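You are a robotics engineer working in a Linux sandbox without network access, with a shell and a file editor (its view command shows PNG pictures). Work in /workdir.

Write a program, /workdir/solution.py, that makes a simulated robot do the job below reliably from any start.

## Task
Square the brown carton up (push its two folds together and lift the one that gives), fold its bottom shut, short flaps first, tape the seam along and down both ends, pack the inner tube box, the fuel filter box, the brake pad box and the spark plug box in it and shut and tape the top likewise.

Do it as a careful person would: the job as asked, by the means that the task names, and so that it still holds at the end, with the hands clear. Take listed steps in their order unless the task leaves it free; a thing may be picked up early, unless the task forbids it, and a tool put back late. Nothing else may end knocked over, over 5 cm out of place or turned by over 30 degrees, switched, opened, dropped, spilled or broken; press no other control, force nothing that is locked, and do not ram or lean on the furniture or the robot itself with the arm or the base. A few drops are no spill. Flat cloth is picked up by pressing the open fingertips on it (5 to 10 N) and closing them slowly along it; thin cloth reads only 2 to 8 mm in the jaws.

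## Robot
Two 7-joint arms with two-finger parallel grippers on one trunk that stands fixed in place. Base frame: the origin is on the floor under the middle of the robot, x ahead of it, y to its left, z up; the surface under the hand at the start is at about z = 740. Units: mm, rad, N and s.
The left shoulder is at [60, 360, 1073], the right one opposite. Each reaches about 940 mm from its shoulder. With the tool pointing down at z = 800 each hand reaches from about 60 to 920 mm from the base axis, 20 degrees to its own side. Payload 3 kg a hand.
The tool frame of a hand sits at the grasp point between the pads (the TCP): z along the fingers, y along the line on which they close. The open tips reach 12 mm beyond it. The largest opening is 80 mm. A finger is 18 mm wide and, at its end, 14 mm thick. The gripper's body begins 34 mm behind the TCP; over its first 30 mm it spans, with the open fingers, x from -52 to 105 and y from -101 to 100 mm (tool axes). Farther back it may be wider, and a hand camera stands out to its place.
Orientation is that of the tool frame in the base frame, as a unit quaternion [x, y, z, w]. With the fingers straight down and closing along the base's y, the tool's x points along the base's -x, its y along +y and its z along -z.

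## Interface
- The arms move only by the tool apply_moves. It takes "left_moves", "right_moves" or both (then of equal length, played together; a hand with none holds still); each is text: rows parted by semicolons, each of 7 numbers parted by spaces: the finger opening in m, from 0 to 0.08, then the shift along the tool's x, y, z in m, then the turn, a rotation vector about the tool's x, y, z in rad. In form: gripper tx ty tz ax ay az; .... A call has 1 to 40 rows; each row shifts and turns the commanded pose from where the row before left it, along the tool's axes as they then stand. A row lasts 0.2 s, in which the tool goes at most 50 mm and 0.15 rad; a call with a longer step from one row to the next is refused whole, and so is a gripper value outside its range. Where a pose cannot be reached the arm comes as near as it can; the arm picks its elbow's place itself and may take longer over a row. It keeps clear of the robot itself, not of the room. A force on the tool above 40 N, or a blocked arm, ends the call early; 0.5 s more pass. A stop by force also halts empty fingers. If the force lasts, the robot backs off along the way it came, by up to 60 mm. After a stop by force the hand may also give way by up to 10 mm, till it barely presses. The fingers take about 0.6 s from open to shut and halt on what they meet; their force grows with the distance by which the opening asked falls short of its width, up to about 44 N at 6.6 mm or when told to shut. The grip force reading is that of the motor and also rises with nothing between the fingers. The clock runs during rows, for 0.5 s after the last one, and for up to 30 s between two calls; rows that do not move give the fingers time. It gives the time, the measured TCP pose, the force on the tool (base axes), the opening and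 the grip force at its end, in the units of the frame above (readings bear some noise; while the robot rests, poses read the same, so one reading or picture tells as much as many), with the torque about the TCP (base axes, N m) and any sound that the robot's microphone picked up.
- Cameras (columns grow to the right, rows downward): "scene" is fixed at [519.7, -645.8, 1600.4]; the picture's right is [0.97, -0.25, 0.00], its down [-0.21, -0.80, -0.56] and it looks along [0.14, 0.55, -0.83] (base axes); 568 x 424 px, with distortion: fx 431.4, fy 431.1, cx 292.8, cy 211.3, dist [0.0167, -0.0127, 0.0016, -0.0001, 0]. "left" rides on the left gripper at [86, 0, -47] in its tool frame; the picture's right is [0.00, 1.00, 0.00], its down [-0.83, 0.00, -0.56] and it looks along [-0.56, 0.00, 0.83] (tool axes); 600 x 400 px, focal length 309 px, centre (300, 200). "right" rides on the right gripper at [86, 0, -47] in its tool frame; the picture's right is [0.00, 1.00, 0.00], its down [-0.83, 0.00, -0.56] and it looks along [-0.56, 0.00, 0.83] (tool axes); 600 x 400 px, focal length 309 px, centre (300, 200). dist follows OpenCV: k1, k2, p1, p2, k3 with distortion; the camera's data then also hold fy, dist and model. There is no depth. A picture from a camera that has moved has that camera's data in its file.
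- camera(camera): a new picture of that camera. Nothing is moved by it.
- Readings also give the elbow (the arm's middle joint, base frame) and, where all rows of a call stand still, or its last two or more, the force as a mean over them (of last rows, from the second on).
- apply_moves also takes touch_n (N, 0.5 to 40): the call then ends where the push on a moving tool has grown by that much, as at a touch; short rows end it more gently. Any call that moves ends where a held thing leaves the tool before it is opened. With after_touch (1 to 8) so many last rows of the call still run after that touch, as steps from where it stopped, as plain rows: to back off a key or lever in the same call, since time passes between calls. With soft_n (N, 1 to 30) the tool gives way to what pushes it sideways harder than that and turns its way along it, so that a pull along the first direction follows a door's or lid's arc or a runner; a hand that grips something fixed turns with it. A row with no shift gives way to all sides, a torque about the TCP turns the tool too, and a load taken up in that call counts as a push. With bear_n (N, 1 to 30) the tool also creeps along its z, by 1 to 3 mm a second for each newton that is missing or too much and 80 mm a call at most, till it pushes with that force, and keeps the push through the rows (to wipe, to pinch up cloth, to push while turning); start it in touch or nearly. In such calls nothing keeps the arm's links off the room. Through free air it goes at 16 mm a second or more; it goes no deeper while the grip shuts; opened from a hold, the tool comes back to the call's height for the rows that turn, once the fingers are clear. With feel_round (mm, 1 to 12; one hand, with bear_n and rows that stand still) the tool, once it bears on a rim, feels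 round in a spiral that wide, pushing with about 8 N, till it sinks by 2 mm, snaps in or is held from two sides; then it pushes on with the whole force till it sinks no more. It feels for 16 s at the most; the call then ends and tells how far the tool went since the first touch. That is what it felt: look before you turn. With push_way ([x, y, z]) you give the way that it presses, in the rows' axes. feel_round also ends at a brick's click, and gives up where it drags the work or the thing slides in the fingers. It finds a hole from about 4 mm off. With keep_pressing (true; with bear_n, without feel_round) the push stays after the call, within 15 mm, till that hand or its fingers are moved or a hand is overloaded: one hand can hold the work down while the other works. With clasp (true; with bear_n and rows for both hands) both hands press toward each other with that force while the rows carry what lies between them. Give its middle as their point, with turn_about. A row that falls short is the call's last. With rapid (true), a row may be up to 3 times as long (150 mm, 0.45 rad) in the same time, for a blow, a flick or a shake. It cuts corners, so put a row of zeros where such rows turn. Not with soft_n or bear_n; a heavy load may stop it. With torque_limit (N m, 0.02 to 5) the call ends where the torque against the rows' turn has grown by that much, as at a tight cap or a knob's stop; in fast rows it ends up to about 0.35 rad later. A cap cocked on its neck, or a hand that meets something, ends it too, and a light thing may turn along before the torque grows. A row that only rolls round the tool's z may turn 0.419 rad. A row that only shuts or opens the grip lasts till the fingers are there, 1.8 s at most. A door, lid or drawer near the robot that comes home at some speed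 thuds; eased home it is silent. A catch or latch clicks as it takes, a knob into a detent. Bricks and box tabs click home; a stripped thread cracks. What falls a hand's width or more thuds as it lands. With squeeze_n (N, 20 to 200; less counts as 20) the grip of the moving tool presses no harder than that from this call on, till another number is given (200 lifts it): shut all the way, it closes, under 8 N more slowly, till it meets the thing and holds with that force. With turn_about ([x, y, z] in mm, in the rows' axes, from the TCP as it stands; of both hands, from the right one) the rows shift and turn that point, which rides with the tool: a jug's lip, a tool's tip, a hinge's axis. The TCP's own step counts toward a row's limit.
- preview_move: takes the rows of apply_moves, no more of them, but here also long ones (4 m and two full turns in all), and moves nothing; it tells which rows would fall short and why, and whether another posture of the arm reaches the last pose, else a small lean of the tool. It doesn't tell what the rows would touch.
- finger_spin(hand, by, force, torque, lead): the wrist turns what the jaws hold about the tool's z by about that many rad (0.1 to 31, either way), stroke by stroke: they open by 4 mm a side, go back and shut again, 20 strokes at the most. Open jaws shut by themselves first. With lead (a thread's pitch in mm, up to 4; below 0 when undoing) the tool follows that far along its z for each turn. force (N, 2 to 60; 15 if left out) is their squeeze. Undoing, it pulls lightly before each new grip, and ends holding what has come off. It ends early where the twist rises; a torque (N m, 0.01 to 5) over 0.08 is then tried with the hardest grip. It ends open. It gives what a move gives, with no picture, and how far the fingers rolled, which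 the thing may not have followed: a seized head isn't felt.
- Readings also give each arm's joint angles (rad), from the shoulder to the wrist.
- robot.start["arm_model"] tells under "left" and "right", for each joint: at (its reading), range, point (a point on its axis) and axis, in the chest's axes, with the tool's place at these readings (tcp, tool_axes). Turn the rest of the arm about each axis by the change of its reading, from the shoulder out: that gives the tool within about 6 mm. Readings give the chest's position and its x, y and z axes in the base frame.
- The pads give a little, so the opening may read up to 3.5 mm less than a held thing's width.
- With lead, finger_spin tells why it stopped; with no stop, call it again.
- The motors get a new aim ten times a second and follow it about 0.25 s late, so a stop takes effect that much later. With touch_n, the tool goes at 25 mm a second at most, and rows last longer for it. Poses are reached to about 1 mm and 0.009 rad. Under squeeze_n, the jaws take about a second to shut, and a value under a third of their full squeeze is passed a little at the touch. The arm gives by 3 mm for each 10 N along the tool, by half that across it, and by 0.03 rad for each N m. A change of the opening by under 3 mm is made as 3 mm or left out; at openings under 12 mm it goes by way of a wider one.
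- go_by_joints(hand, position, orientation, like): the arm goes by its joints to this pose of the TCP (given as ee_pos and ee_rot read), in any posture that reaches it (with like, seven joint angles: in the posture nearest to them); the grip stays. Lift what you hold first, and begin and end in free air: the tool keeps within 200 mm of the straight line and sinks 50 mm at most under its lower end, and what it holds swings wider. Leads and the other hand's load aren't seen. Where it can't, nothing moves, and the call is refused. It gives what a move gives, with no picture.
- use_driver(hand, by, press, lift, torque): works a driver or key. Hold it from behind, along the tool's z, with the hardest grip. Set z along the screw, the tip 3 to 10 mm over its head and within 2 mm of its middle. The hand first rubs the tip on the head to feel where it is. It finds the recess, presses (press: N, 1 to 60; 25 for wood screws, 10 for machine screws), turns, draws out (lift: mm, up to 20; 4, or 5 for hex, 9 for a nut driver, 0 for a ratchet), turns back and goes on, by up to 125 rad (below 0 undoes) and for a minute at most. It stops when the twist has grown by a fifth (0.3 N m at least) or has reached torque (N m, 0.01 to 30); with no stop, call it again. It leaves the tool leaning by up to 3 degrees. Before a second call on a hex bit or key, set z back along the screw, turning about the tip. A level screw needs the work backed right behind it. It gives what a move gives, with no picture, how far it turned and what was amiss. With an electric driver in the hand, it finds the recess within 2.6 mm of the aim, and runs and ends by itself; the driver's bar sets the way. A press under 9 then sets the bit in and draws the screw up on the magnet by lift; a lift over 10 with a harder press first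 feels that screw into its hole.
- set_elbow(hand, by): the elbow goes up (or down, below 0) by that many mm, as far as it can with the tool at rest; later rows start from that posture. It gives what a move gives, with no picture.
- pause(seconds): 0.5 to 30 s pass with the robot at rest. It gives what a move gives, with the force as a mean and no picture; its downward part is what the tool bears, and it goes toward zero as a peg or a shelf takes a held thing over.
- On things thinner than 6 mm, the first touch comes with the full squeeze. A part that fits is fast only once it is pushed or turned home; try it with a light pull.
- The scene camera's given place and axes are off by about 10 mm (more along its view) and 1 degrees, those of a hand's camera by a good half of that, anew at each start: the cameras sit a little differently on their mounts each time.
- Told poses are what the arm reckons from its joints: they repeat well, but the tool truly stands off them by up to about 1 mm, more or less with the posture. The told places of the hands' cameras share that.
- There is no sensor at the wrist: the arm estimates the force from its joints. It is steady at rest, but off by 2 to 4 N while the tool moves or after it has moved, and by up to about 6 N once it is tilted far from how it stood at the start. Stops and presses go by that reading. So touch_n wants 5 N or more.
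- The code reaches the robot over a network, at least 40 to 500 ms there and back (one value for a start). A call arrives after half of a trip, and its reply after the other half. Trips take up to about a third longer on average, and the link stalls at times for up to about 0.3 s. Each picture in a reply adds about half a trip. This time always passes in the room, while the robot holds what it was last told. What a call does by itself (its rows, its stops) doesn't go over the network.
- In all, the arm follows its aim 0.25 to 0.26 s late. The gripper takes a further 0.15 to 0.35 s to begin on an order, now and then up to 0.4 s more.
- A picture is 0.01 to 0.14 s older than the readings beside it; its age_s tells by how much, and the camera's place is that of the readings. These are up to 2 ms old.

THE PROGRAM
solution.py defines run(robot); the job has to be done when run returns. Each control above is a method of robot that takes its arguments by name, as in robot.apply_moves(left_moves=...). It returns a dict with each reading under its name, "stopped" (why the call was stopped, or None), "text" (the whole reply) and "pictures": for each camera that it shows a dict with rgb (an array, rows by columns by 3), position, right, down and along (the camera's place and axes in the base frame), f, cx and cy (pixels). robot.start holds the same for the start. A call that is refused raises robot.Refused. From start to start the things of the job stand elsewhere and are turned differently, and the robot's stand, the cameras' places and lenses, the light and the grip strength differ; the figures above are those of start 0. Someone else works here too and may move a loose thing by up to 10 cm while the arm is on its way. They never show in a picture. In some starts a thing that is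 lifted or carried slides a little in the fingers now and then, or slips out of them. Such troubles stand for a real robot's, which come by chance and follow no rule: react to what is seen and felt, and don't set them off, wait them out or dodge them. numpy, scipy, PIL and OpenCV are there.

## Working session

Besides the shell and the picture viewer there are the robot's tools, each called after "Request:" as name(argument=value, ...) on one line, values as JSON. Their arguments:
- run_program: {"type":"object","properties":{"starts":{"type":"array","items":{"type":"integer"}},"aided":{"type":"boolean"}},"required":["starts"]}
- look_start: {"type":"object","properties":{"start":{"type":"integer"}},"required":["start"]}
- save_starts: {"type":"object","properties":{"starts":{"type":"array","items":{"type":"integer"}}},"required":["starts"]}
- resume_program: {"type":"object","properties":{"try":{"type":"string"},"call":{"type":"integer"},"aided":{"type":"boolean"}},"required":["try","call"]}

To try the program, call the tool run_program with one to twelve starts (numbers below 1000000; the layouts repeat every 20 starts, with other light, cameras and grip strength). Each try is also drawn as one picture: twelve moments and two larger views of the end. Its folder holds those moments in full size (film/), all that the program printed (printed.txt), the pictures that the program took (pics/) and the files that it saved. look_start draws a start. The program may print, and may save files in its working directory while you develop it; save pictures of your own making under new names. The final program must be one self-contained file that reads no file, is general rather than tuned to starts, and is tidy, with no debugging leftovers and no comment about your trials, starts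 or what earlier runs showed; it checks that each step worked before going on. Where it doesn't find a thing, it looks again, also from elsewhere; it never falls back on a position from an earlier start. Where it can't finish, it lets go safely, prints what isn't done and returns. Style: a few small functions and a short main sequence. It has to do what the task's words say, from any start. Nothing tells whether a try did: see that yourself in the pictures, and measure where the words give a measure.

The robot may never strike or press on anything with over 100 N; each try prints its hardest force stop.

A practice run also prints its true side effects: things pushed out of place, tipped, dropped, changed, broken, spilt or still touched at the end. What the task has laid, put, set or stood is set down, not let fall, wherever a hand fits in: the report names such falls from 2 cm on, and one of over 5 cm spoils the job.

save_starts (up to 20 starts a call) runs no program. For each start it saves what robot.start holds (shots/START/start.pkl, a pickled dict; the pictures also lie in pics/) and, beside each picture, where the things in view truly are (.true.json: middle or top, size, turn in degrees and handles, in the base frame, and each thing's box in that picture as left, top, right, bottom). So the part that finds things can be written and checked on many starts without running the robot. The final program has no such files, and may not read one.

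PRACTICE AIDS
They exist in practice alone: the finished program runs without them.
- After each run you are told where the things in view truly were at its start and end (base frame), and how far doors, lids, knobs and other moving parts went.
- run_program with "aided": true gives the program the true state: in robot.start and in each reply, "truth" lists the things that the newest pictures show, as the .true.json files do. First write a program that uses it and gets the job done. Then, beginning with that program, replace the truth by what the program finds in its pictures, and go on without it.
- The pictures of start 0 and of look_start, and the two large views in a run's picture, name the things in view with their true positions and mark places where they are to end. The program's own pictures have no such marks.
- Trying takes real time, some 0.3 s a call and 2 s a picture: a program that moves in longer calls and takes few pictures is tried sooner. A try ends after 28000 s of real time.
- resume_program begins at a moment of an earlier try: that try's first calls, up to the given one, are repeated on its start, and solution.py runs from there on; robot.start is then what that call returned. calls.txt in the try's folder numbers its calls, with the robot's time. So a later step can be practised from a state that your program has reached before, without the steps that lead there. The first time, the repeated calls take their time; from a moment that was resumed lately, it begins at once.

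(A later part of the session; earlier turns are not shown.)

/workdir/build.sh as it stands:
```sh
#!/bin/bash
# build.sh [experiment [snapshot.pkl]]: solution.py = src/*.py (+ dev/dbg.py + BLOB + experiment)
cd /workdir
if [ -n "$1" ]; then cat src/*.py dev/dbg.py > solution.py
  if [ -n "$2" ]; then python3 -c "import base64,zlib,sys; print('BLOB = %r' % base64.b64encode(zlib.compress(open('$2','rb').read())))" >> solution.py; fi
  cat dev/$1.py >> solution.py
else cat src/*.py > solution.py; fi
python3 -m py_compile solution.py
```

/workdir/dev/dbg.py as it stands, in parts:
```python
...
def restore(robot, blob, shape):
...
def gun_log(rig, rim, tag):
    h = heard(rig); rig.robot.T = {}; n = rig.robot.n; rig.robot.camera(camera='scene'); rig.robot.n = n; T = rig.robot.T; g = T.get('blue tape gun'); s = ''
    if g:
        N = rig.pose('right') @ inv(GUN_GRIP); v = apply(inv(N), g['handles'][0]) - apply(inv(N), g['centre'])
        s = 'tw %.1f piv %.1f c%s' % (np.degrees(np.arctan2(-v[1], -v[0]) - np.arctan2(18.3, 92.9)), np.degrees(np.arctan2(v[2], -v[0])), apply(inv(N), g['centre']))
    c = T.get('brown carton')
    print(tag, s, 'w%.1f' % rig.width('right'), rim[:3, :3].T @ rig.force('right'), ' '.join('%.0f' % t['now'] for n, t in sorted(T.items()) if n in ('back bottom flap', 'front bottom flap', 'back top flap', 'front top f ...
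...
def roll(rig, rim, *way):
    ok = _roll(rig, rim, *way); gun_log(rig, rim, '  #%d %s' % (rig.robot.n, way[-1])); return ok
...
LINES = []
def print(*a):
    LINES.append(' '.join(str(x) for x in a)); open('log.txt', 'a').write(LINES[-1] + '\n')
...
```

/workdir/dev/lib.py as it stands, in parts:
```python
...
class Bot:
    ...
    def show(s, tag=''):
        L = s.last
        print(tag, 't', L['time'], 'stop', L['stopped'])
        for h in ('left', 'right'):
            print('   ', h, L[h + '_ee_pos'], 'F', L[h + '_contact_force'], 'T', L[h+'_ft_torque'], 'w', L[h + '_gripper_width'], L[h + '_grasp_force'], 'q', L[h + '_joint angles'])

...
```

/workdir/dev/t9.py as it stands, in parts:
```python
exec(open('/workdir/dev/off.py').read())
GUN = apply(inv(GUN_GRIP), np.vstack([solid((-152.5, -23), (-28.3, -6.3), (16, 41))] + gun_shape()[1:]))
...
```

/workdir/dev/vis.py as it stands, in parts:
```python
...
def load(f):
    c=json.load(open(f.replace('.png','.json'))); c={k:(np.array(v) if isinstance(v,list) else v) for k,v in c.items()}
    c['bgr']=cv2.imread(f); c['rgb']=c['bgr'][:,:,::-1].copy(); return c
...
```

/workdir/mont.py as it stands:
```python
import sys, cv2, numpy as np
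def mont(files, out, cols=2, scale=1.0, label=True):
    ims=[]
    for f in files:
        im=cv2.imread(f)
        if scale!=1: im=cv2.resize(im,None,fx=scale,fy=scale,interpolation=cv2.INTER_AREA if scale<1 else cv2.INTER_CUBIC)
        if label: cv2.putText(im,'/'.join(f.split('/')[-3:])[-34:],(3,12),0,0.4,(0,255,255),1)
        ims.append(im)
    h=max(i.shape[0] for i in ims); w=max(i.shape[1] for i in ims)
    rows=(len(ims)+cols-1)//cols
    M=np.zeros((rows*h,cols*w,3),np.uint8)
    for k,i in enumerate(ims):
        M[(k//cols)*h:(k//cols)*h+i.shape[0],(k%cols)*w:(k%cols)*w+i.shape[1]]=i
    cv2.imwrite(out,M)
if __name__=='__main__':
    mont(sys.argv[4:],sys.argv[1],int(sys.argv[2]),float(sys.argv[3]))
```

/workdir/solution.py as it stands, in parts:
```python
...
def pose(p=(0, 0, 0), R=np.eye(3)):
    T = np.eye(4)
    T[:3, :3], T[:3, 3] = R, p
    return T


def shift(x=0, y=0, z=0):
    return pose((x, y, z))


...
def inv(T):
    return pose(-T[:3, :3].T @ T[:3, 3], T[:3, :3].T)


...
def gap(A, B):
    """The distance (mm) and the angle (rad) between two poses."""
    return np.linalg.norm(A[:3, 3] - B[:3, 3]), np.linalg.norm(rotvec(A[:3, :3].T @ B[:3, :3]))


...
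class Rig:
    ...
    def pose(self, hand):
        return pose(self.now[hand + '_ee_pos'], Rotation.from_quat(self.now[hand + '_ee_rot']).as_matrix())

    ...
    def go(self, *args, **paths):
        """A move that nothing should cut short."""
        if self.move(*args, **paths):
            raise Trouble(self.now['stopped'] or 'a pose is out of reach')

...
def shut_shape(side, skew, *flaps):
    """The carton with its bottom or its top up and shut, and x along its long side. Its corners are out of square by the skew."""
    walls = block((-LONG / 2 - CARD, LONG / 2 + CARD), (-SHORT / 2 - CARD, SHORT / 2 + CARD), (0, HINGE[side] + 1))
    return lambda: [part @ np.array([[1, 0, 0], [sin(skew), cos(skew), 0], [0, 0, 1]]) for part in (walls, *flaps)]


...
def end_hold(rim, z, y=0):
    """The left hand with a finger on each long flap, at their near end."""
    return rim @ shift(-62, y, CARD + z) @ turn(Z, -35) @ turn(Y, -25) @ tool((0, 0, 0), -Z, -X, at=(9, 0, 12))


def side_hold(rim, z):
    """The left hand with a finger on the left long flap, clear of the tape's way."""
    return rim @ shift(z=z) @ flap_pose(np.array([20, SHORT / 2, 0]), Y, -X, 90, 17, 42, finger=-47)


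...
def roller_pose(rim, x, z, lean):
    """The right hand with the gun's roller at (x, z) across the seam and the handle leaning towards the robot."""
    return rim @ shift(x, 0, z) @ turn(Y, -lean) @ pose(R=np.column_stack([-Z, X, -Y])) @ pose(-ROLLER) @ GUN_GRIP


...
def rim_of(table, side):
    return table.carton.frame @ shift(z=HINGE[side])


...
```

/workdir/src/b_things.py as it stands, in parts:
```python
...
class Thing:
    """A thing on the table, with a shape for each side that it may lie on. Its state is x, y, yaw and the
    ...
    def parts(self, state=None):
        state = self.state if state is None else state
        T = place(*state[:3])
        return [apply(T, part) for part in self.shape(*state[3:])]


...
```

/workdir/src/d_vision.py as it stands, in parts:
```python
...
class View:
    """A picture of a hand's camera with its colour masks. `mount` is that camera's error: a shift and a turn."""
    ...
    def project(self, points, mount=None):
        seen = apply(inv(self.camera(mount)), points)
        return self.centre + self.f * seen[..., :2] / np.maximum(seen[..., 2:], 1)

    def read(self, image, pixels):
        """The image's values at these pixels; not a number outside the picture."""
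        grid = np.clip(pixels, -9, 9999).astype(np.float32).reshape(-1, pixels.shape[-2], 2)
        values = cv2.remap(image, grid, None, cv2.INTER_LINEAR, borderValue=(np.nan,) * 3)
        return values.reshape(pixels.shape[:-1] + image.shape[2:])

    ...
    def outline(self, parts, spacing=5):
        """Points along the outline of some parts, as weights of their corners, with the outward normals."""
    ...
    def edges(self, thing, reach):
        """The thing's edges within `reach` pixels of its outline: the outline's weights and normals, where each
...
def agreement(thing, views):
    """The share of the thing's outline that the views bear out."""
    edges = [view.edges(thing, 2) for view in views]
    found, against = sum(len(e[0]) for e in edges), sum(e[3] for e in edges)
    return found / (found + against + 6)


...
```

```bash
cd /workdir; cp -r src old/src_077; cut -c1-175 runs/077_start4/log.txt | grep -v "heard: rip"; ls runs/077_start4/pics/*left.png | tr '\n' ' ' | sed 's#runs/077_start4/pics/##g'
```

```text
  #13 t=19 see carton True 0.75 was [ 612.4 -288.3    5.5] is [ 612.3 -290.3    5.4] true [ 608. -259.  -85.] lw=2
  #25 t=50 see carton True 0.84 was [ 550.  -201.2    0. ] is [ 551.1 -212.7    1.4   25.3] true None lw=65
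== square_up  done at call 25 t=50
  #43 t=91 see carton True 0.88 was [ 550.  -201.2   20. ] is [ 554.4 -203.3   23.9    6.3    4.2    0.     0. ] true [ 553. -202. -156.] ftf=2 lw=84
== flip stand done at call 43 t=91
  #52 t=107 see carton True 0.81 was [ 554.4 -203.3   23.9] is [ 557.  -203.    24.4    5.2   -1.   -58.1  -54. ] true [ 554.5 -203.5 -156. ] bbf=-56 fbf=-55 lw=83
== spread_flaps bottom done at call 52 t=107
  #61 t=124 see carton True 0.86 was [ 557.  -203.    24.4] is [ 559.9 -201.3   26.5    2.7   57.   -55.8  -56.1] true [ 557. -202. -155.] bbf=-56 fbf=-55 lbf=60 lw=87 rbf=60
== crease_short_flaps bottom done at call 61 t=124
  #78 t=161 see carton True 0.94 was [ 559.9 -201.3   26.5] is [ 558.3 -197.    28.4] true [ 558.5 -201.  -153. ] bbf=90 btf=3 fbf=90 lbf=90 lw=87 rbf=90
== fold_long_flaps bottom done at call 78 t=161
  #80 t=166 see tape True 0.85 was [ 803.7 -553.1   -5.9] is [ 803.4 -555.2   -5.8] true [ 765. -559.   -6.   29.    0.] 
== take_gun  done at call 84 t=172
  #87 (111, -34, 6) tw 0.9 piv 0.3 c[-38.5  -8.2  28.2] w22.2 [ 4.4  0.2 -1.4] 90 3 90 [ 2.  73.9]  rip hh76
  #88 (50, 11, 0) tw -0.8 piv 0.1 c[-37.6  -9.   28.4] w21.9 [2.1 1.1 5.8] 90 3 90 [ 2.  73.9]  rip, rip wh71
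  #91 (-90, 10, 54) tw 0.1 piv 0.3 c[-37.7  -8.3  28.1] w22.2 [-0.1  1.   3.9] 90 90 0 [ 2.  73.9]  rip, rip, rip, rip 
  #92 (-125, -8, 54) tw -1.5 piv -0.2 c[-37.3 -10.   28.4] w22.2 [1.7 1.7 0.1] 90 90 0 [ 2.  73.9]  
  #93 (-113, -36, 54) tw -2.0 piv -0.7 c[-37.   -9.5  28.9] w22.5 [-2.4  2.   1.5] 90 90 1 [ 4.3 73.8]  rip 
  #94 (-113, -60, 54) tw -2.7 piv -0.3 c[-36.6 -10.6  29. ] w22.5 [-3.4  1.9 -1. ] 90 90 1 [ 4.3 73.8]  
  #95 (-113, -60, 38) tw -2.6 piv -1.0 c[-37.3 -10.6  29.5] w22.5 [-8.   2.2  3.2] 90 90 2 [ 4.3 73.8]  
   #96 t=210 heard: snap
  #96 (-70, 80, 10) tw -0.6 piv -0.1 c[-37.3  -9.   28.4] w22.2 [ 0.7  1.  -0.8] 90 90 1 [ 4.3 73.8]  snap 
== tape_seam bottom done at call 97 t=212
== put_gun_back  done at call 102 t=222
  #110 t=237 see carton True 0.93 was [ 558.3 -197.    28.4] is [ 561.8 -195.7   32.5] true [ 559.5 -195.  -150. ] bbf=90 fbf=90 ftf=2 lbf=90 lw=87 rbf=90
  #128 t=276 see carton True 0.94 was [ 550.  -201.2    0. ] is [ 546.7 -194.2   -3.3   -2.1] true [ 551. -199.  -90.] bbf=90 fbf=90 lw=87 rbf=90
== flip tip done at call 128 t=276
  #144 t=312 see carton True 0.98 was [ 550.  -201.2   20. ] is [ 551.2 -201.9   19.5   -3.2    0.9   -4.8   -2.8] true [ 549.5 -201.    20. ] bbf=90 fbf=90 lw=87 rbf=90
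== flip right done at call 144 t=312
  #153 t=329 see carton True 0.96 was [ 551.2 -201.9   19.5] is [ 551.4 -202.9   18.3   -3.5    1.   -52.   -53.1] true [ 550.5 -202.5   19. ] bbf=90 btf=-56 fbf=90 ftf=-56 lw
== spread_flaps top done at call 153 t=329
  #157 t=335 see inner True 0.95 was [625.  130.9 -29.8] is [625.2 131.  -29.8] true [624. 131. -30.  22.   0.] 
  #165 t=351 see inner True 0.92 was [ 552.1 -226.9   18.3] is [ 553.6 -231.2   13.7] true [ 553. -231.   14.   29.    0.] 
== pack_box inner tube box done at call 165 t=351
  #169 t=358 see fuel True 0.93 was [740.6 121.3 -82.4] is [741.2 120.7 -82.1] true [740. 121. -82.  20.   0.] 
   #176 t=374 stopped in row 8 (left hand): the force on the tool changed by as much as was asked; the commanded pose now lies on the row's line, as far along as the tool got
  #179 t=378 see fuel True 0.79 was [ 521.6 -184.3   18.3] is [ 509.1 -186.6   17.3] true [ 508. -187.   17.   27.    0.] 
== pack_box fuel filter box done at call 179 t=378
  #181 t=382 see brake True 0.95 was [501.5  89.1 -36.3] is [500.9  89.6 -36. ] true [500.  89. 144.  11.   0.] 
  #189 t=397 see brake True 0.85 was [ 546.9 -227.5   18.3] is [ 549.5 -232.5   18. ] true [ 549. -232. -163.   62.    0.] 
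== pack_box brake pad box done at call 189 t=397
  #193 t=405 see spark True 0.93 was [480.9 -20.4  87.3] is [480.8 -20.3  87.5] true [480. -20.  87.  13.   0.] 
  #203 t=424 see spark True 0.77 was [ 533.4 -177.2   18.3] is [ 543.2 -174.    18.3] true [ 541. -174. -161.   57.    6.] 
== pack_box spark plug box done at call 203 t=424
  #207 t=429 see carton True 0.96 was [ 551.4 -202.9   18.3] is [ 551.6 -207.5   17.6   -3.5    1.   -52.3  -53.4] true [ 550.5 -207.    18. ] bbf=90 btf=-56 fbf=90 ftf=-56 lw
  #218 t=451 see carton True 0.97 was [ 551.6 -207.5   17.6] is [ 552.4 -205.9   19.6   -1.4   58.   -52.6  -54.2] true [ 551. -206.   20.] bbf=90 btf=-56 fbf=90 ftf=-56 ltf=5
== crease_short_flaps top done at call 218 t=451
  #237 t=493 see carton True 0.95 was [ 552.4 -205.9   19.6] is [ 551.3 -204.    20.5] true [ 550.5 -205.    20. ] bbf=90 btf=90 fbf=90 ftf=90 ltf=90 lw=87 rbf=90 rtf=90
== fold_long_flaps top done at call 237 t=493
  #239 t=498 see tape True 0.83 was [ 803.4 -555.2   -5.8] is [ 803.5 -557.6   -5.4] true [ 765. -562.   -6.   29.    0.] 
== take_gun  done at call 243 t=505
  #246 (111, -34, 6) tw 0.6 piv -0.5 c[-37.5  -7.8  30.5] w22.2 [ 5.   1.2 -2.4] 90 90 [-4.3 75.2]  rip, snap, rip hh75
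  #247 (50, 11, 0) tw 15.9 piv -0.3 c[-40.7   3.6  30. ] w28.2 [5.7 0.7 4.4] 90 90 [-4.3 75.2]  rip wh70 hh79
  #250 (-90, 10, 54) tw 3.5 piv 0.0 c[-29.7  -5.8  31.7] w23.4 [1.2 1.2 4.7] 90 90 [-72.3  76.1]  rip, rip, rip 
  #251 (-125, -8, 54) tw 9.0 piv -0.6 c[-31.5  -0.8  31.6] w25.2 [1.4 4.2 8.2] 90 90 [-72.3  76.1]  rip 
  #252 (-113, -36, 54) tw 17.6 piv -1.3 c[-36.5   6.   31.8] w29.1 [0.6 2.1 7.5] 90 90 [-72.3  76.1]  rip 
  #253 (-113, -60, 54) tw 24.8 piv -1.6 c[-40.3  12.2  32.2] w33.0 [-0.3  1.9  9.6] 90 90 [-72.3  76.1]  
  #254 (-113, -60, 38) tw 30.3 piv -1.0 c[-43.2  15.6  31.3] w36.3 [-0.1  4.3 12.1] 90 90 [-72.3  76.1]  rip, rip 
  #255 (-70, 80, 10) tw -0.3 piv -3.3 c[-19.8  -8.4  36.1] w21.9 [ 0.8  3.  -1.9] 90 90 [-72.3  76.1]  
== tape_seam top done at call 256 t=544
   #257 t=549 heard: snap
== put_gun_back  done at call 261 t=556
  #271 t=577 see carton True 0.97 was [ 551.3 -204.    20.5] is [ 488.6 -227.7   19.9] true [ 486. -229.   20.] btf=90 fbf=90 ftf=90 ltf=90 lw=87 rbf=90 rtf=90
end t=578 btf=90 fbf=90 ftf=90 ltf=90 lw=87 rtf=90
000_left.png 002_left.png 006_left.png 009_left.png 014_left.png 031_left.png 055_left.png 066_left.png 077_left.png 138_left.png 140_left.png 144_left.png 164_left.png 182_left.png 193_left.png 198_left.png 207_left.png 211_left.png 222_left.png 224_left.png 233_left.png 237_left.png 248_left.png 251_left.png 263_left.png 322_left.png 324_left.png 328_left.png 
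```

```bash
cd /workdir; R=runs/077_start4/pics; Q=runs/077_start1/pics; L=($(ls $Q/*left.png | tail -3)); python3 mont.py v/a.png 3 0.7 $R/138_left.png $R/140_left.png $R/248_left.png $R/322_left.png $R/324_left.png $R/328_left.png ${L[@]}; cut -c1-175 runs/077_start1/log.txt | grep -v "heard: rip" | grep -A9 "take_gun"; grep "see carton" runs/077_start1/log.txt | cut -c1-150
```

```text
== take_gun  done at call 108 t=216
  #111 (111, -34, 6) tw 1.2 piv 0.1 c[-39.2  -7.6  27.8] w22.4 [8.  0.9 0.5] 89 2 90 0 [ 4.9 72.5]  rip 
  #112 (50, 11, 0) tw -0.8 piv -0.2 c[-38.2  -8.3  28.5] w22.0 [2.3 2.2 0.1] 90 2 90 0 [ 5.4 73.4]  rip, snap, rip wh72
  #115 (-90, 10, 54) tw -0.4 piv -0.5 c[-38.   -8.5  28.3] w21.8 [3.1 2.  8.4] 90 90 0 [ 5.8 74.3]  rip, rip, rip, rip 
  #116 (-125, -8, 54) tw -0.8 piv -0.2 c[-37.8  -8.7  28.6] w22.0 [ 2.8  1.5 -0.6] 90 90 0 [ 5.8 74.3]  
  #117 (-113, -36, 54) tw -1.0 piv -0.0 c[-37.7  -8.8  28. ] w22.0 [-2.8  2.3  0.8] 90 1 90 1 [ 6.7 73.8]  rip 
  #118 (-113, -60, 54) tw -1.0 piv -0.0 c[-37.7  -9.5  27.8] w22.0 [-1.3  2.   1.2] 90 1 90 1 [ 6.7 73.8]  
   #119 t=247 heard: snap
  #119 (-113, -60, 38) tw -1.2 piv -0.4 c[-37.9  -8.8  28. ] w22.0 [-4.   2.6  1.9] 90 90 1 [ 6.7 73.8]  snap 
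  #120 (-70, 80, 10) tw -1.2 piv -0.3 c[-38.3  -8.6  28.9] w22.0 [2.4 2.5 0.9] 90 90 1 [ 7.6 73.3]  
--
== take_gun  done at call 261 t=534
  #264 (111, -34, 6) tw 0.1 piv 0.1 c[-40.   -8.6  28.8] w22.0 [ 7.7  3.7 -0.4] 90 90 90 [-6.  75.6]  rip, snap, rip hh77
  #265 (50, 11, 0) tw -0.6 piv -0.5 c[-39.4  -8.8  29. ] w22.0 [4.1 3.1 3.3] 90 90 90 [-6.3 74.6]  rip, rip wh72
  #268 (-90, 10, 54) tw -0.4 piv -0.2 c[-39.4  -8.5  29.4] w21.8 [3.8 3.1 7.1] 90 90 90 [-6.3 74.6]  rip, rip, rip, rip 
  #269 (-125, -8, 54) tw -0.6 piv 0.0 c[-39.3  -8.8  29.2] w22.0 [ 4.7  2.4 -1.5] 90 90 90 [-6.3 74.6]  rip 
  #270 (-113, -36, 54) tw -1.0 piv 0.2 c[-39.5  -8.9  28.8] w22.0 [-4.9  2.4  1.7] 90 90 90 [-5.  75.2]  rip 
   #271 t=563 heard: snap, rip
  #271 (-113, -60, 54) tw -1.3 piv -0.0 c[-38.4  -9.2  29.3] w22.0 [-6.4  3.1  1.4] 90 90 90 [-5.  75.2]  snap, rip 
   #272 t=565 heard: snap
  #272 (-113, -60, 38) tw -1.9 piv 0.3 c[-39.2  -9.8  28.9] w22.0 [-8.4  2.9  4.8] 90 90 90 [-2.8 75.4]  snap 
  #13 t=22 see carton False 0.63 was [ 690.3 -214.5   31.6] is [ 690.3 -214.5   31.6] true [ 675.  -188.5  -59. ] lw=2
  #21 t=38 see carton True 0.99 was [ 690.3 -214.5   31.6] is [ 690.2 -214.2   31.6] true [ 675.  -188.5  -59. ] lw=2
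  #25 t=44 see carton False 0.62 was [ 690.2 -214.2   31.6] is [ 690.2 -214.2   31.6] true [ 675.  -188.5  -59. ] lw=2
  #33 t=60 see carton True 0.99 was [ 690.2 -214.2   31.6] is [ 690.1 -214.3   31.5] true [ 675.  -188.5  -59. ] lw=2
  #37 t=66 see carton True 0.60 was [ 690.1 -214.3   31.5] is [ 689.3 -214.    31.4] true [ 675.  -188.5  -59. ] lw=2
  #49 t=96 see carton True 0.89 was [ 550.  -201.2    0. ] is [ 552.3 -207.6    1.2   24.9] true None lw=66
  #67 t=138 see carton True 0.88 was [ 550.  -201.2   20. ] is [ 550.3 -202.7   23.     4.3    3.6  -23.    -4.9] true [ 550.5 -202.  -157. ] ftf=2 lw
  #76 t=154 see carton True 0.86 was [ 550.3 -202.7   23. ] is [ 551.6 -201.4   23.     4.    -0.   -53.6  -55.7] true [ 550.5 -202.5 -157. ] bbf=-55 
  #85 t=170 see carton True 0.89 was [ 551.6 -201.4   23. ] is [ 551.5 -202.1   23.2    1.9   54.6  -54.2  -55.6] true [ 552. -203. -157.] bbf=-55 fbf
  #102 t=206 see carton True 0.93 was [ 551.5 -202.1   23.2] is [ 556.6 -187.8   27. ] true [ 559.5 -190.5 -154. ] bbf=90 btf=2 fbf=90 lbf=90 lw=87 rb
  #134 t=279 see carton True 0.93 was [ 556.6 -187.8   27. ] is [ 559.4 -186.2   28.4] true [ 559.5 -186.  -153. ] bbf=90 fbf=90 ftf=2 lbf=90 lw=87 rb
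  #150 t=316 see carton True 0.97 was [ 550.  -201.2    0. ] is [ 549.8 -201.8    0.9   -2.4] true [ 551.  -204.5  -90. ] bbf=90 fbf=90 lw=87 rbf=90
  #168 t=351 see carton True 0.98 was [ 550.  -201.2   20. ] is [ 549.1 -199.    18.7   -2.8    0.7   -3.2   -3.8] true [ 549. -199.   18.] bbf=90 fbf
  #177 t=368 see carton True 0.95 was [ 549.1 -199.    18.7] is [ 548.6 -200.1   18.4   -2.8    0.6  -53.1  -52.5] true [ 549.  -200.5   19. ] bbf=90 
  #225 t=466 see carton True 0.97 was [ 548.6 -200.1   18.4] is [ 547.7 -201.8   17.7   -2.6    0.5  -53.3  -54.4] true [ 548. -202.   18.] bbf=90 btf
  #236 t=485 see carton True 0.96 was [ 547.7 -201.8   17.7] is [ 546.1 -201.2   19.6   -1.5   70.9  -54.1  -53.5] true [ 546.5 -201.5   19. ] bbf=90 
  #255 t=524 see carton True 0.94 was [ 546.1 -201.2   19.6] is [ 547.8 -196.3   21.1] true [ 545.5 -198.5   21. ] bbf=90 btf=90 fbf=90 ftf=90 lbf=90 
  #289 t=604 see carton True 0.96 was [ 547.8 -196.3   21.1] is [ 548.1 -196.3   22.5] true [ 549.  -196.5   22. ] btf=90 fbf=90 ftf=90 lbf=90 ltf=90 
```

View /workdir/v/a.png

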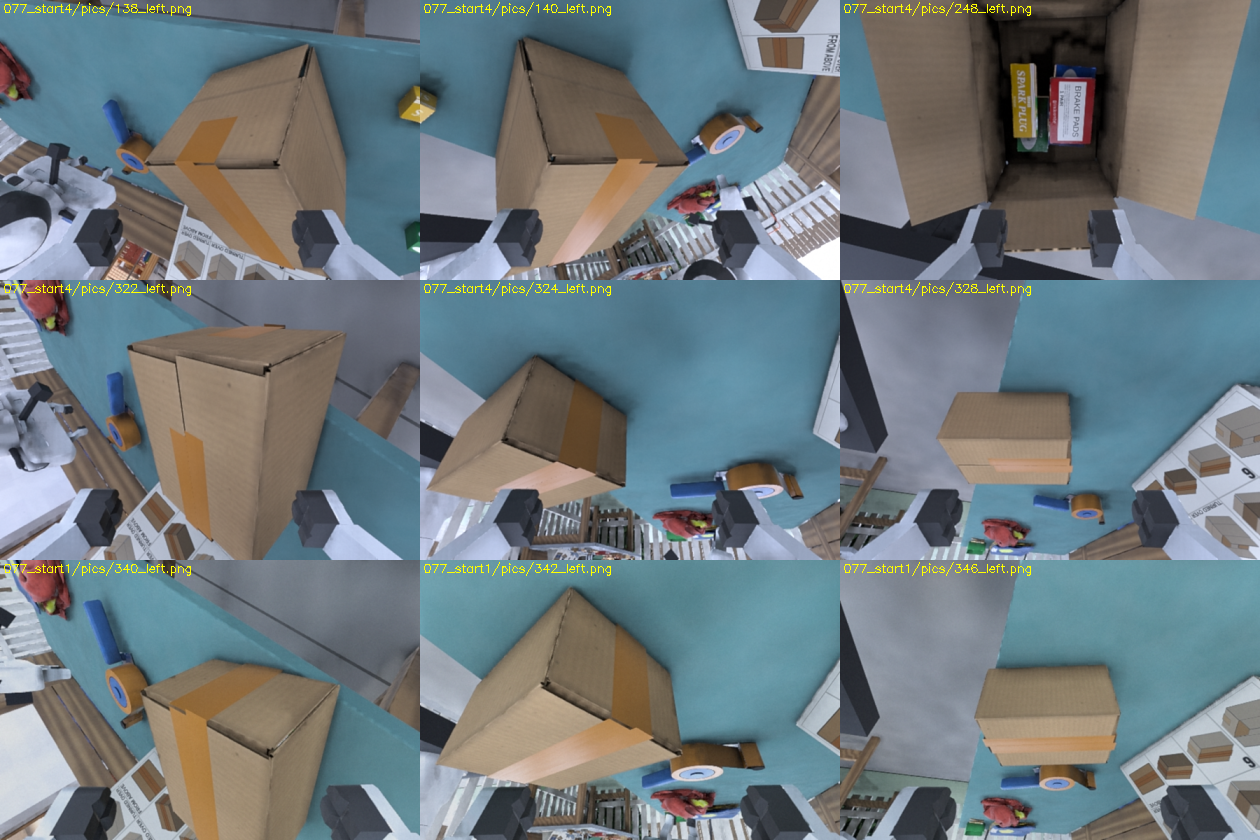

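```bash
cd /workdir; sed -i "s/h = heard(rig); rig.robot.T = {}; n = rig.robot.n; rig.robot.camera(camera='scene'); rig.robot.n = n;/h = heard(rig); rig.robot.T = {}; rig.robot.camera(camera='scene');/; s/apply(inv(N), g\['centre'\]))\$/apply(inv(N), g['centre']) + (38.5, 9, -29))/" dev/dbg.py; grep -n "21[5-9]\.\|22[0-9]\.\|53[3-9]\.\|54[0-3]\." runs/077_start1/calls.txt | cut -d: -f2 | tr '\n' ';'; grep -n "50[4-9]\.\|51[0-6]\." runs/077_start4/calls.txt | cut -d: -f2 | tr '\n' ';'; ls runs/077_start1/*.pkl runs/077_start4/*.pkl | tr '\n' ' '
cat > dev/e19.py <<'E'
def run(robot):
    side = SIDE_; rig, table = restore(robot, BLOB, shut_shape(side, 2))
    rim = rim_of(table, side); rig.aim['right'] = roller_pose(rim, 135, -58, 6); print(gap(rig.aim['right'], rig.pose('right')))
    way = WAY
    for a, b in zip(way, way[1:]): roll(rig, rim, a, b)
    builtins.print('\n'.join(l for l in LINES if 'heard' not in l))
E
cat > /tmp/h.py <<'E'
SIDE_ = 'bottom'; WAY = [(135, -58, 6), (111, -58, 6), (111, -34, 6), (111, -15, 6), (111, -4, 6), (109.5, 1, 4.5), (108, 6, 3), (104, 8.5, 1.5), (100, 11, 0), (92, 11, 0), (80, 11, 0), (50, 11, 0)]
E
./build.sh e19 runs/077_start1/snap_108.pkl; cat /tmp/h.py >> solution.py
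```

```text
108 216.2 s apply_moves;109 221.3 s apply_moves;110 222.7 s apply_moves;111 224.9 s apply_moves;112 224.9 s camera;113 228.6 s apply_moves;114 228.6 s camera;269 533.6 s apply_moves;270 539.2 s apply_moves;271 540.6 s apply_moves;272 542.8 s apply_moves;273 542.9 s camera;251 504.6 s apply_moves;252 509.5 s apply_moves;253 510.9 s apply_moves;254 513.1 s apply_moves;255 513.1 s camera;256 516.8 s apply_moves;257 516.9 s camera;runs/077_start1/snap_102.pkl runs/077_start1/snap_108.pkl runs/077_start1/snap_121.pkl runs/077_start1/snap_126.pkl runs/077_start1/snap_150.pkl runs/077_start1/snap_168.pkl runs/077_start1/snap_177.pkl runs/077_start1/snap_187.pkl runs/077_start1/snap_197.pkl runs/077_start1/snap_207.pkl runs/077_start1/snap_221.pkl runs/077_start1/snap_236.pkl runs/077_start1/snap_255.pkl runs/077_start1/snap_261.pkl runs/077_start1/snap_274.pkl runs/077_start1/snap_279.pkl runs/077_start1/snap_49.pkl runs/077_start1/snap_67.pkl runs/077_start1/snap_76.pkl runs/077_start1/snap_85.pkl runs/077_start4/snap_102.pkl runs/077_start4/snap_128.pkl runs/077_start4/snap_144.pkl runs/077_start4/snap_153.pkl runs/077_start4/snap_165.pkl runs/077_start4/snap_179.pkl runs/077_start4/snap_189.pkl runs/077_start4/snap_203.pkl runs/077_start4/snap_218.pkl runs/077_start4/snap_237.pkl runs/077_start4/snap_243.pkl runs/077_start4/snap_25.pkl runs/077_start4/snap_256.pkl runs/077_start4/snap_261.pkl runs/077_start4/snap_43.pkl runs/077_start4/snap_52.pkl runs/077_start4/snap_61.pkl runs/077_start4/snap_78.pkl runs/077_start4/snap_84.pkl runs/077_start4/snap_97.pkl 
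```

Request:
resume_program(try="077_start1", call=110, aided=true)

```text
start 1: the program ran to its end; ended at 235 s after 22 calls; force stops 0; side effects: pc carton back bottom is still touched; pc carton front bottom is still touched; pc gun is still touched; picture: runs/078_start1/film.png
truly, at the start (base frame, mm): brown carton middle [636.0, -125.0, 742.0], turned -59.0 degrees; inner tube box middle [682.0, 72.0, 762.0], turned 164.0 degrees; brown carton inside top [593.0, -151.0, 818.0], turned -59.0 degrees; fuel filter box middle [777.0, 184.0, 760.0], turned 27.0 degrees; brake pad box middle [548.0, 164.0, 751.0], turned -5.0 degrees; spark plug box middle [489.0, 73.0, 753.0], turned 83.0 degrees; brown carton left bottom flap middle [543.0, -146.0, 748.0], turned to 0.0 degrees (shut 90.0, open 0.0); brown carton front bottom flap middle [556.0, -174.0, 742.0], turned to 0.0 degrees (shut 90.0, open 0.0); brown carton back bottom flap middle [634.0, -302.0, 751.0], turned to 0.0 degrees (shut 90.0, open 0.0); brown carton left wall middle [620.0, -99.0, 748.0], turned to 2.0 degrees (shut 90.0, open 0.0); brown carton right bottom flap middle [653.0, -325.0, 744.0], turned to -0.0 degrees (shut 90.0, open 0.0); brown carton back wall middle [714.0, -253.0, 751.0], turned to 178.0 degrees (shut 90.0, open 0.0); brown carton left top flap middle [697.0, -52.0, 748.0], turned to 0.0 degrees (shut 90.0, open 0.0); brown carton front top flap middle [716.0, -76.0, 742.0], turned to 0.0 degrees (shut 90.0, open 0.0); brown carton back top flap middle [794.0, -204.0, 751.0], turned to 0.0 degrees (shut 90.0, open 0.0); blue tape gun middle [661.0, -525.0, 769.0], turned 30.0 degrees
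truly, at the end (base frame, mm): brown carton middle [528.0, -120.0, 871.0], turned -154.0 degrees; inner tube box middle [682.0, 72.0, 762.0], turned 164.0 degrees; brown carton inside top [562.0, -189.0, 921.0], turned -154.0 degrees; fuel filter box middle [777.0, 184.0, 760.0], turned 27.0 degrees; brake pad box middle [548.0, 164.0, 751.0], turned -5.0 degrees; spark plug box middle [489.0, 73.0, 753.0], turned 83.0 degrees; brown carton right bottom flap middle [498.0, -222.0, 923.0], turned to 89.7 degrees (shut 90.0, open 0.0); blue tape gun middle [641.0, -143.0, 1083.0], turned 30.0 degrees; brown carton back bottom flap middle [573.0, -226.0, 927.0], turned to 90.0 degrees (shut 90.0, open 0.0); brown carton right wall middle [462.0, -237.0, 871.0], turned to 87.4 degrees (shut 90.0, open 0.0); brown carton front bottom flap middle [545.0, -154.0, 927.0], turned to 90.0 degrees (shut 90.0, open 0.0); brown carton back wall middle [589.0, -261.0, 871.0], turned to 92.6 degrees (shut 90.0, open 0.0); brown carton right top flap middle [462.0, -237.0, 782.0], turned to 0.1 degrees (shut 90.0, open 0.0); brown carton back top flap middle [589.0, -260.0, 778.0], turned to 2.0 degrees (shut 90.0, open 0.0); brown carton left wall middle [655.0, -144.0, 871.0], turned to 87.4 degrees (shut 90.0, open 0.0); brown carton front top flap middle [528.0, -120.0, 778.0], turned to 0.3 degrees (shut 90.0, open 0.0)
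truly, parts that move: brown carton left bottom flap turns from 90 (shut) to 0 (open) degrees: 0 at the start, 0 to 89.7 on the way, 89.7 at the end; brown carton front bottom flap turns from 90 (shut) to 0 (open) degrees: 0 at the start, -54.7 to 90 on the way, 90 at the end; brown carton back bottom flap turns from 90 (shut) to 0 (open) degrees: 0 at the start, -54.7 to 90 on the way, 90 at the end; brown carton left wall turns from 90 (shut) to 0 (open) degrees: 2 at the start, 2 to 122.4 on the way, 87.4 at the end; brown carton right bottom flap turns from 90 (shut) to 0 (open) degrees: -0 at the start, -0 to 89.7 on the way, 89.7 at the end; brown carton back wall turns from 90 (shut) to 0 (open) degrees: 178 at the start, 57.6 to 178 on the way, 92.6 at the end; brown carton left top flap turns from 90 (shut) to 0 (open) degrees: 0 at the start, 0 to 0 on the way, 0 at the end; brown carton front top flap turns from 90 (shut) to 0 (open) degrees: 0 at the start, 0 to 3.9 on the way, 0.3 at the end
(np.float64(2.8434724481917546), np.float64(0.01095178424959104))
  #1 (111, -58, 6) tw 1.3 piv 0.5 c[ 0.1  1.5 -1.4] w22.4 [7.2 1.1 0.9] 89 2 90 [ 5.4 73.4]  rip hh70
  #3 (111, -34, 6) tw 1.2 piv -0.5 c[-0.9  1.1 -0.7] w22.4 [6.1 0.5 1.1] 89 2 90 [ 5.4 73.4]  rip 
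  #5 (111, -15, 6) tw 1.8 piv -0.1 c[ 0.   2.  -1.1] w22.4 [ 7.1  2.  -0.3] 89 2 90 [ 4.  72.9]  rip 
  #7 (111, -4, 6) tw 1.7 piv -0.2 c[ 0.2  1.9 -0.8] w22.4 [ 7.5  0.6 -0.6] 89 2 90 [ 4.  72.9]  
  #9 (109.5, 1, 4.5) tw 1.5 piv -0.6 c[-0.7  1.6 -0.6] w22.4 [5.5 2.  4.5] 89 2 90 [ 6.3 72.9]  rip 
  #11 (108, 6, 3) tw 1.7 piv -0.7 c[-0.6  1.9 -0.9] w22.4 [5.5 2.  2.2] 89 2 90 [ 5.4 73.4]  
  #13 (104, 8.5, 1.5) tw 1.1 piv 0.2 c[ 0.1  1.2 -1.3] w22.4 [4.3 3.  5.6] 89 2 90 [ 5.4 73.4]  
  #15 (100, 11, 0) tw -0.6 piv -0.2 c[ 0.4  0.2 -1.4] w22.0 [1.8 2.  1.9] 90 2 90 [ 5.4 73.4]  
  #17 (92, 11, 0) tw -0.4 piv 0.4 c[ 0.8 -0.  -1.9] w22.0 [2.7 2.3 1.2] 90 2 90 [ 5.4 73.4]  
  #19 (80, 11, 0) tw -0.7 piv -0.2 c[ 0.2  0.1 -1. ] w22.0 [2.4 2.8 2. ] 90 2 90 [ 5.4 73.4]  
  #21 (50, 11, 0) tw -0.6 piv -0.2 c[ 0.1  0.  -0.9] w22.0 [2.9 2.8 2.8] 90 2 90 [ 5.4 73.4]  snap, rip wh71
```

```bash
cd /workdir; cat > /tmp/h.py <<'E'
SIDE_ = 'top'; WAY = [(135, -58, 6), (118, -58, 6), (111, -58, 6), (111, -54, 6), (111, -50, 6), (111, -46, 6), (111, -42, 6), (111, -38, 6), (111, -34, 6), (111, -2, 6), (111, 18, 4), (100, 18, 0), (88, 8, 0), (50, 8, 0)]
_r = run
def run(robot):
    _r(robot); LINES.clear(); rig, table = restore(robot, BLOB, shut_shape('top', 2)); rim = rim_of(table, 'top'); rig.aim['right'] = roller_pose(rim, 50, 8, 0)
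    rig.go(left=[end_hold(rim, 35), end_hold(rim, 70, 110), rim @ shift(y=50) @ inv(rim) @ side_hold(rim, 42), side_hold(rim, 12)]); rig.go(5, left=side_hold(rim, -8))
    way = [(50, 8, 0), (10, 8, 0), (-90, 9, 54), (-104, 9, 54), (-120, 9, 54), (-130, 0, 54), (-130, -10, 54), (-113, -14, 54), (-113, -36, 54), (-113, -42, 54), (-113, -48, 54), (-113, -54, 54), (-113, -60, 54), (-113, -60, 38), (-130, -55, 42), (-130, 25, 50), (-70, 80, 10)]
    for a, b in zip(way, way[1:]): roll(rig, rim, a, b)
    builtins.print('\n'.join(l for l in LINES if 'heard' not in l))
E
./build.sh e19 runs/077_start1/snap_261.pkl; cat /tmp/h.py >> solution.py; sed -i "s/print(tag, s, 'w%.1f' % rig.width('right'), rim\[:3, :3\].T @ rig.force('right'), .*/print(tag, s.split(' c')[0][:8], 'w%.1f' % rig.width('right'), (rim[:3, :3].T @ rig.force('right'))[::2], apply(inv(rim), c['centre'])[:1] if c else '', h[6:40])/" solution.py
```

```text
(no output)
```

Request:
resume_program(try="077_start1", call=271, aided=true)

```text
start 1: the program ran to its end; ended at 588 s after 60 calls; force stops 0; side effects: pc carton front top is still touched; pc gun is still touched; fuel filter box was let fall 3 cm into its place; picture: runs/079_start1/film.png
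truly, at the start (base frame, mm): brown carton middle [636.0, -125.0, 742.0], turned -59.0 degrees; inner tube box middle [682.0, 72.0, 762.0], turned 164.0 degrees; brown carton inside top [593.0, -151.0, 818.0], turned -59.0 degrees; fuel filter box middle [777.0, 184.0, 760.0], turned 27.0 degrees; brake pad box middle [548.0, 164.0, 751.0], turned -5.0 degrees; spark plug box middle [489.0, 73.0, 753.0], turned 83.0 degrees; brown carton left bottom flap middle [543.0, -146.0, 748.0], turned to 0.0 degrees (shut 90.0, open 0.0); brown carton front bottom flap middle [556.0, -174.0, 742.0], turned to 0.0 degrees (shut 90.0, open 0.0); brown carton back bottom flap middle [634.0, -302.0, 751.0], turned to 0.0 degrees (shut 90.0, open 0.0); brown carton left wall middle [620.0, -99.0, 748.0], turned to 2.0 degrees (shut 90.0, open 0.0); brown carton right bottom flap middle [653.0, -325.0, 744.0], turned to -0.0 degrees (shut 90.0, open 0.0); brown carton back wall middle [714.0, -253.0, 751.0], turned to 178.0 degrees (shut 90.0, open 0.0); brown carton left top flap middle [697.0, -52.0, 748.0], turned to 0.0 degrees (shut 90.0, open 0.0); brown carton front top flap middle [716.0, -76.0, 742.0], turned to 0.0 degrees (shut 90.0, open 0.0); brown carton back top flap middle [794.0, -204.0, 751.0], turned to 0.0 degrees (shut 90.0, open 0.0); blue tape gun middle [661.0, -525.0, 769.0], turned 30.0 degrees
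truly, at the end (base frame, mm): brown carton front top flap middle [532.0, -163.0, 853.0], turned to 90.3 degrees (shut 90.0, open 0.0); blue tape gun middle [503.0, -215.0, 1083.0], turned 20.0 degrees; brown carton right top flap middle [613.0, -174.0, 849.0], turned to 90.0 degrees (shut 90.0, open 0.0); brown carton front bottom flap middle [532.0, -163.0, 742.0], turned to 90.0 degrees (shut 90.0, open 0.0); brown carton left top flap middle [484.0, -222.0, 849.0], turned to 90.0 degrees (shut 90.0, open 0.0); brown carton right wall middle [648.0, -159.0, 797.0], turned to 87.4 degrees (shut 90.0, open 0.0); brown carton back top flap middle [566.0, -233.0, 853.0], turned to 90.3 degrees (shut 90.0, open 0.0); brown carton right bottom flap middle [613.0, -174.0, 745.0], turned to 89.7 degrees (shut 90.0, open 0.0); brown carton left wall middle [449.0, -237.0, 797.0], turned to 87.4 degrees (shut 90.0, open 0.0); brown carton back bottom flap middle [566.0, -233.0, 742.0], turned to 90.0 degrees (shut 90.0, open 0.0); brown carton back wall middle [580.0, -268.0, 797.0], turned to 92.6 degrees (shut 90.0, open 0.0)
truly, parts that move: brown carton left bottom flap turns from 90 (shut) to 0 (open) degrees: 0 at the start, 0 to 0 on the way, 0 at the end; brown carton front bottom flap turns from 90 (shut) to 0 (open) degrees: 0 at the start, 0 to 90 on the way, 90 at the end; brown carton back bottom flap turns from 90 (shut) to 0 (open) degrees: 0 at the start, 0 to 90 on the way, 90 at the end; brown carton left wall turns from 90 (shut) to 0 (open) degrees: 2 at the start, 2 to 87.5 on the way, 87.4 at the end; brown carton right bottom flap turns from 90 (shut) to 0 (open) degrees: -0 at the start, -0 to 89.7 on the way, 89.7 at the end; brown carton back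 wall turns from 90 (shut) to 0 (open) degrees: 178 at the start, 92.5 to 178 on the way, 92.6 at the end; brown carton left top flap turns from 90 (shut) to 0 (open) degrees: 0 at the start, 0 to 90 on the way, 90 at the end; brown carton front top flap turns from 90 (shut) to 0 (open) degrees: 0 at the start, 0 to 90.3 on the way, 90.3 at the end
(np.float64(0.6831640496947609), np.float64(0.0055107780548373075))
  #1 (118, -58, 6) tw -0.3  w22.0 [4.3 0. ]   rip
  #3 (111, -58, 6) tw -0.0  w22.0 [8.7 0.8]  
  #5 (111, -54, 6) tw 0.1 p w22.0 [ 7.7 -0.2]  
  #7 (111, -50, 6) tw -0.1  w22.2 [ 6.6 -1.2]  
  #9 (111, -46, 6) tw 0.1 p w22.2 [ 6.3 -0.3]  
  #11 (111, -42, 6) tw 0.0 p w22.2 [8.  1.1]  
  #13 (111, -38, 6) tw 0.2 p w22.2 [6.7 1.4]   rip
  #15 (111, -34, 6) tw -0.0  w22.2 [ 6.4 -0.6]  
  #17 (111, -2, 6) tw 0.4 p w22.2 [5.5 1.3]   rip
  #19 (111, 18, 4) tw -0.5  w22.0 [ 1.8 -0.3]  
  #21 (100, 18, 0) tw -0.4  w22.0 [1.5 0. ]  
  #23 (88, 8, 0) tw -0.5  w22.0 [2.6 9.5]  
  #25 (50, 8, 0) tw -0.7  w22.0 [4.7 8.1]   rip
  #3 (10, 8, 0) tw -0.6  w22.0 [ 3.1 10.5]   rip, rip
  #5 (-90, 9, 54) tw -1.0  w22.0 [2.9 6.1]   rip, rip, rip
  #7 (-104, 9, 54) tw -0.8  w22.0 [4.9 6.8]   rip
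  #9 (-120, 9, 54) tw -1.1  w22.0 [ 1.8 -0.1]  
  #11 (-130, 0, 54) tw -0.5  w22.0 [ 2.  -1.3]  
  #13 (-130, -10, 54) tw -0.2  w22.0 [3.1 0.1]  
  #15 (-113, -14, 54) tw -1.3  w22.0 [-6.4  0.8]   rip
  #17 (-113, -36, 54) tw -2.0  w22.0 [-6.6  2. ]   rip
  #19 (-113, -42, 54) tw -1.4  w22.0 [-4.9  1.9]  
  #21 (-113, -48, 54) tw -1.5  w22.0 [-5.   0.8]  
  #23 (-113, -54, 54) tw -2.1  w22.0 [-4.4  0. ]   snap, rip
  #25 (-113, -60, 54) tw -1.7  w22.0 [-5.1  3. ]  
  #27 (-113, -60, 38) tw -1.9  w22.2 [-10.1   6.1]   snap
  #29 (-130, -55, 42) tw -1.7  w22.0 [ 1.4 -1.4]  
  #31 (-130, 25, 50) tw -1.7  w22.0 [ 0.9 -0.5]  
  #33 (-70, 80, 10) tw -1.3  w22.0 [1.8 0.7]
```

```bash
cd /workdir
ls runs/077_start1/pics | head -40 | grep png | tr '\n' ' '; cat > dev/show.py <<'E'
__name__ = 'x'; exec(open('/workdir/dev/off.py').read())
import json
from PIL import Image
def view(f, mounts):
    j = json.load(open(f[:-4] + '.json')); j['rgb'] = np.array(Image.open(f).convert('RGB')); return View(j, mounts[f[:-4].split('_')[-1]])
def draw(v, *things):
    im = np.ascontiguousarray(v.rgb.astype(np.uint8)[..., ::-1])
    for t in things:
        w, n = v.outline(t.parts())
        if not len(w): continue
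        px = v.project(w @ np.vstack(t.parts())); e = v.edges(t, 2); f = {tuple(r) for r in np.round(e[0], 4)}
        for r, p, nn in zip(np.round(w, 4), px, n):
            a = v.read(v.masks[t.ground], (p - 4 * nn)[None])[0] > 0.5 or v.read(v.masks[t.colour], (p + 4 * nn)[None])[0] > 0.5
            if np.abs(p).max() < 2000: cv2.circle(im, tuple(np.round(p).astype(int).tolist()), 1, (0, 255, 0) if tuple(r) in f else (0, 0, 255) if a else (255, 255, 0), -1)
    return im
def snap(f): return pickle.load(open(f, 'rb'))
def sheet(ims, cols=2, scale=1.0):
    ims = [cv2.resize(i, None, fx=scale, fy=scale, interpolation=cv2.INTER_AREA) for i in ims]; ims += [0 * ims[0]] * (-len(ims) % cols)
    cv2.imwrite('/workdir/v/a.png', np.vstack([np.hstack(ims[k:k + cols]) for k in range(0, len(ims), cols)]))
E
cat > dev/t12.py <<'E'
exec(open('/workdir/dev/show.py').read())
R = '/workdir/runs/077_start1/'; d = snap(R + 'snap_49.pkl'); fs = sorted(glob.glob(R + 'pics/*.png')); fs = [f for f in fs if 'scene' not in f]
t = Thing('carton', 'brown', flat_shape); t.state = np.array([690.2, -214.2, 31.6]); vs = [view(f, d['mounts']) for f in fs[8:10] + fs[20:22]]; print(fs[8:10], fs[20:22])
print(agreement(t, vs[:2]), agreement(t, vs[2:])); sheet([draw(v, t) for v in vs])
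E
python3 dev/t12.py
```

```text
000_left.png 000_right.png 000_scene.png 002_left.png 003_right.png 006_left.png 007_right.png 009_left.png 010_right.png 014_left.png 015_right.png 020_left.png 021_right.png 025_left.png 026_right.png 030_left.png 031_right.png 035_left.png 036_right.png 040_left.png ['/workdir/runs/077_start1/pics/014_left.png', '/workdir/runs/077_start1/pics/015_right.png'] ['/workdir/runs/077_start1/pics/045_left.png', '/workdir/runs/077_start1/pics/046_right.png']
0.6196721311475409 0.6163934426229508
```

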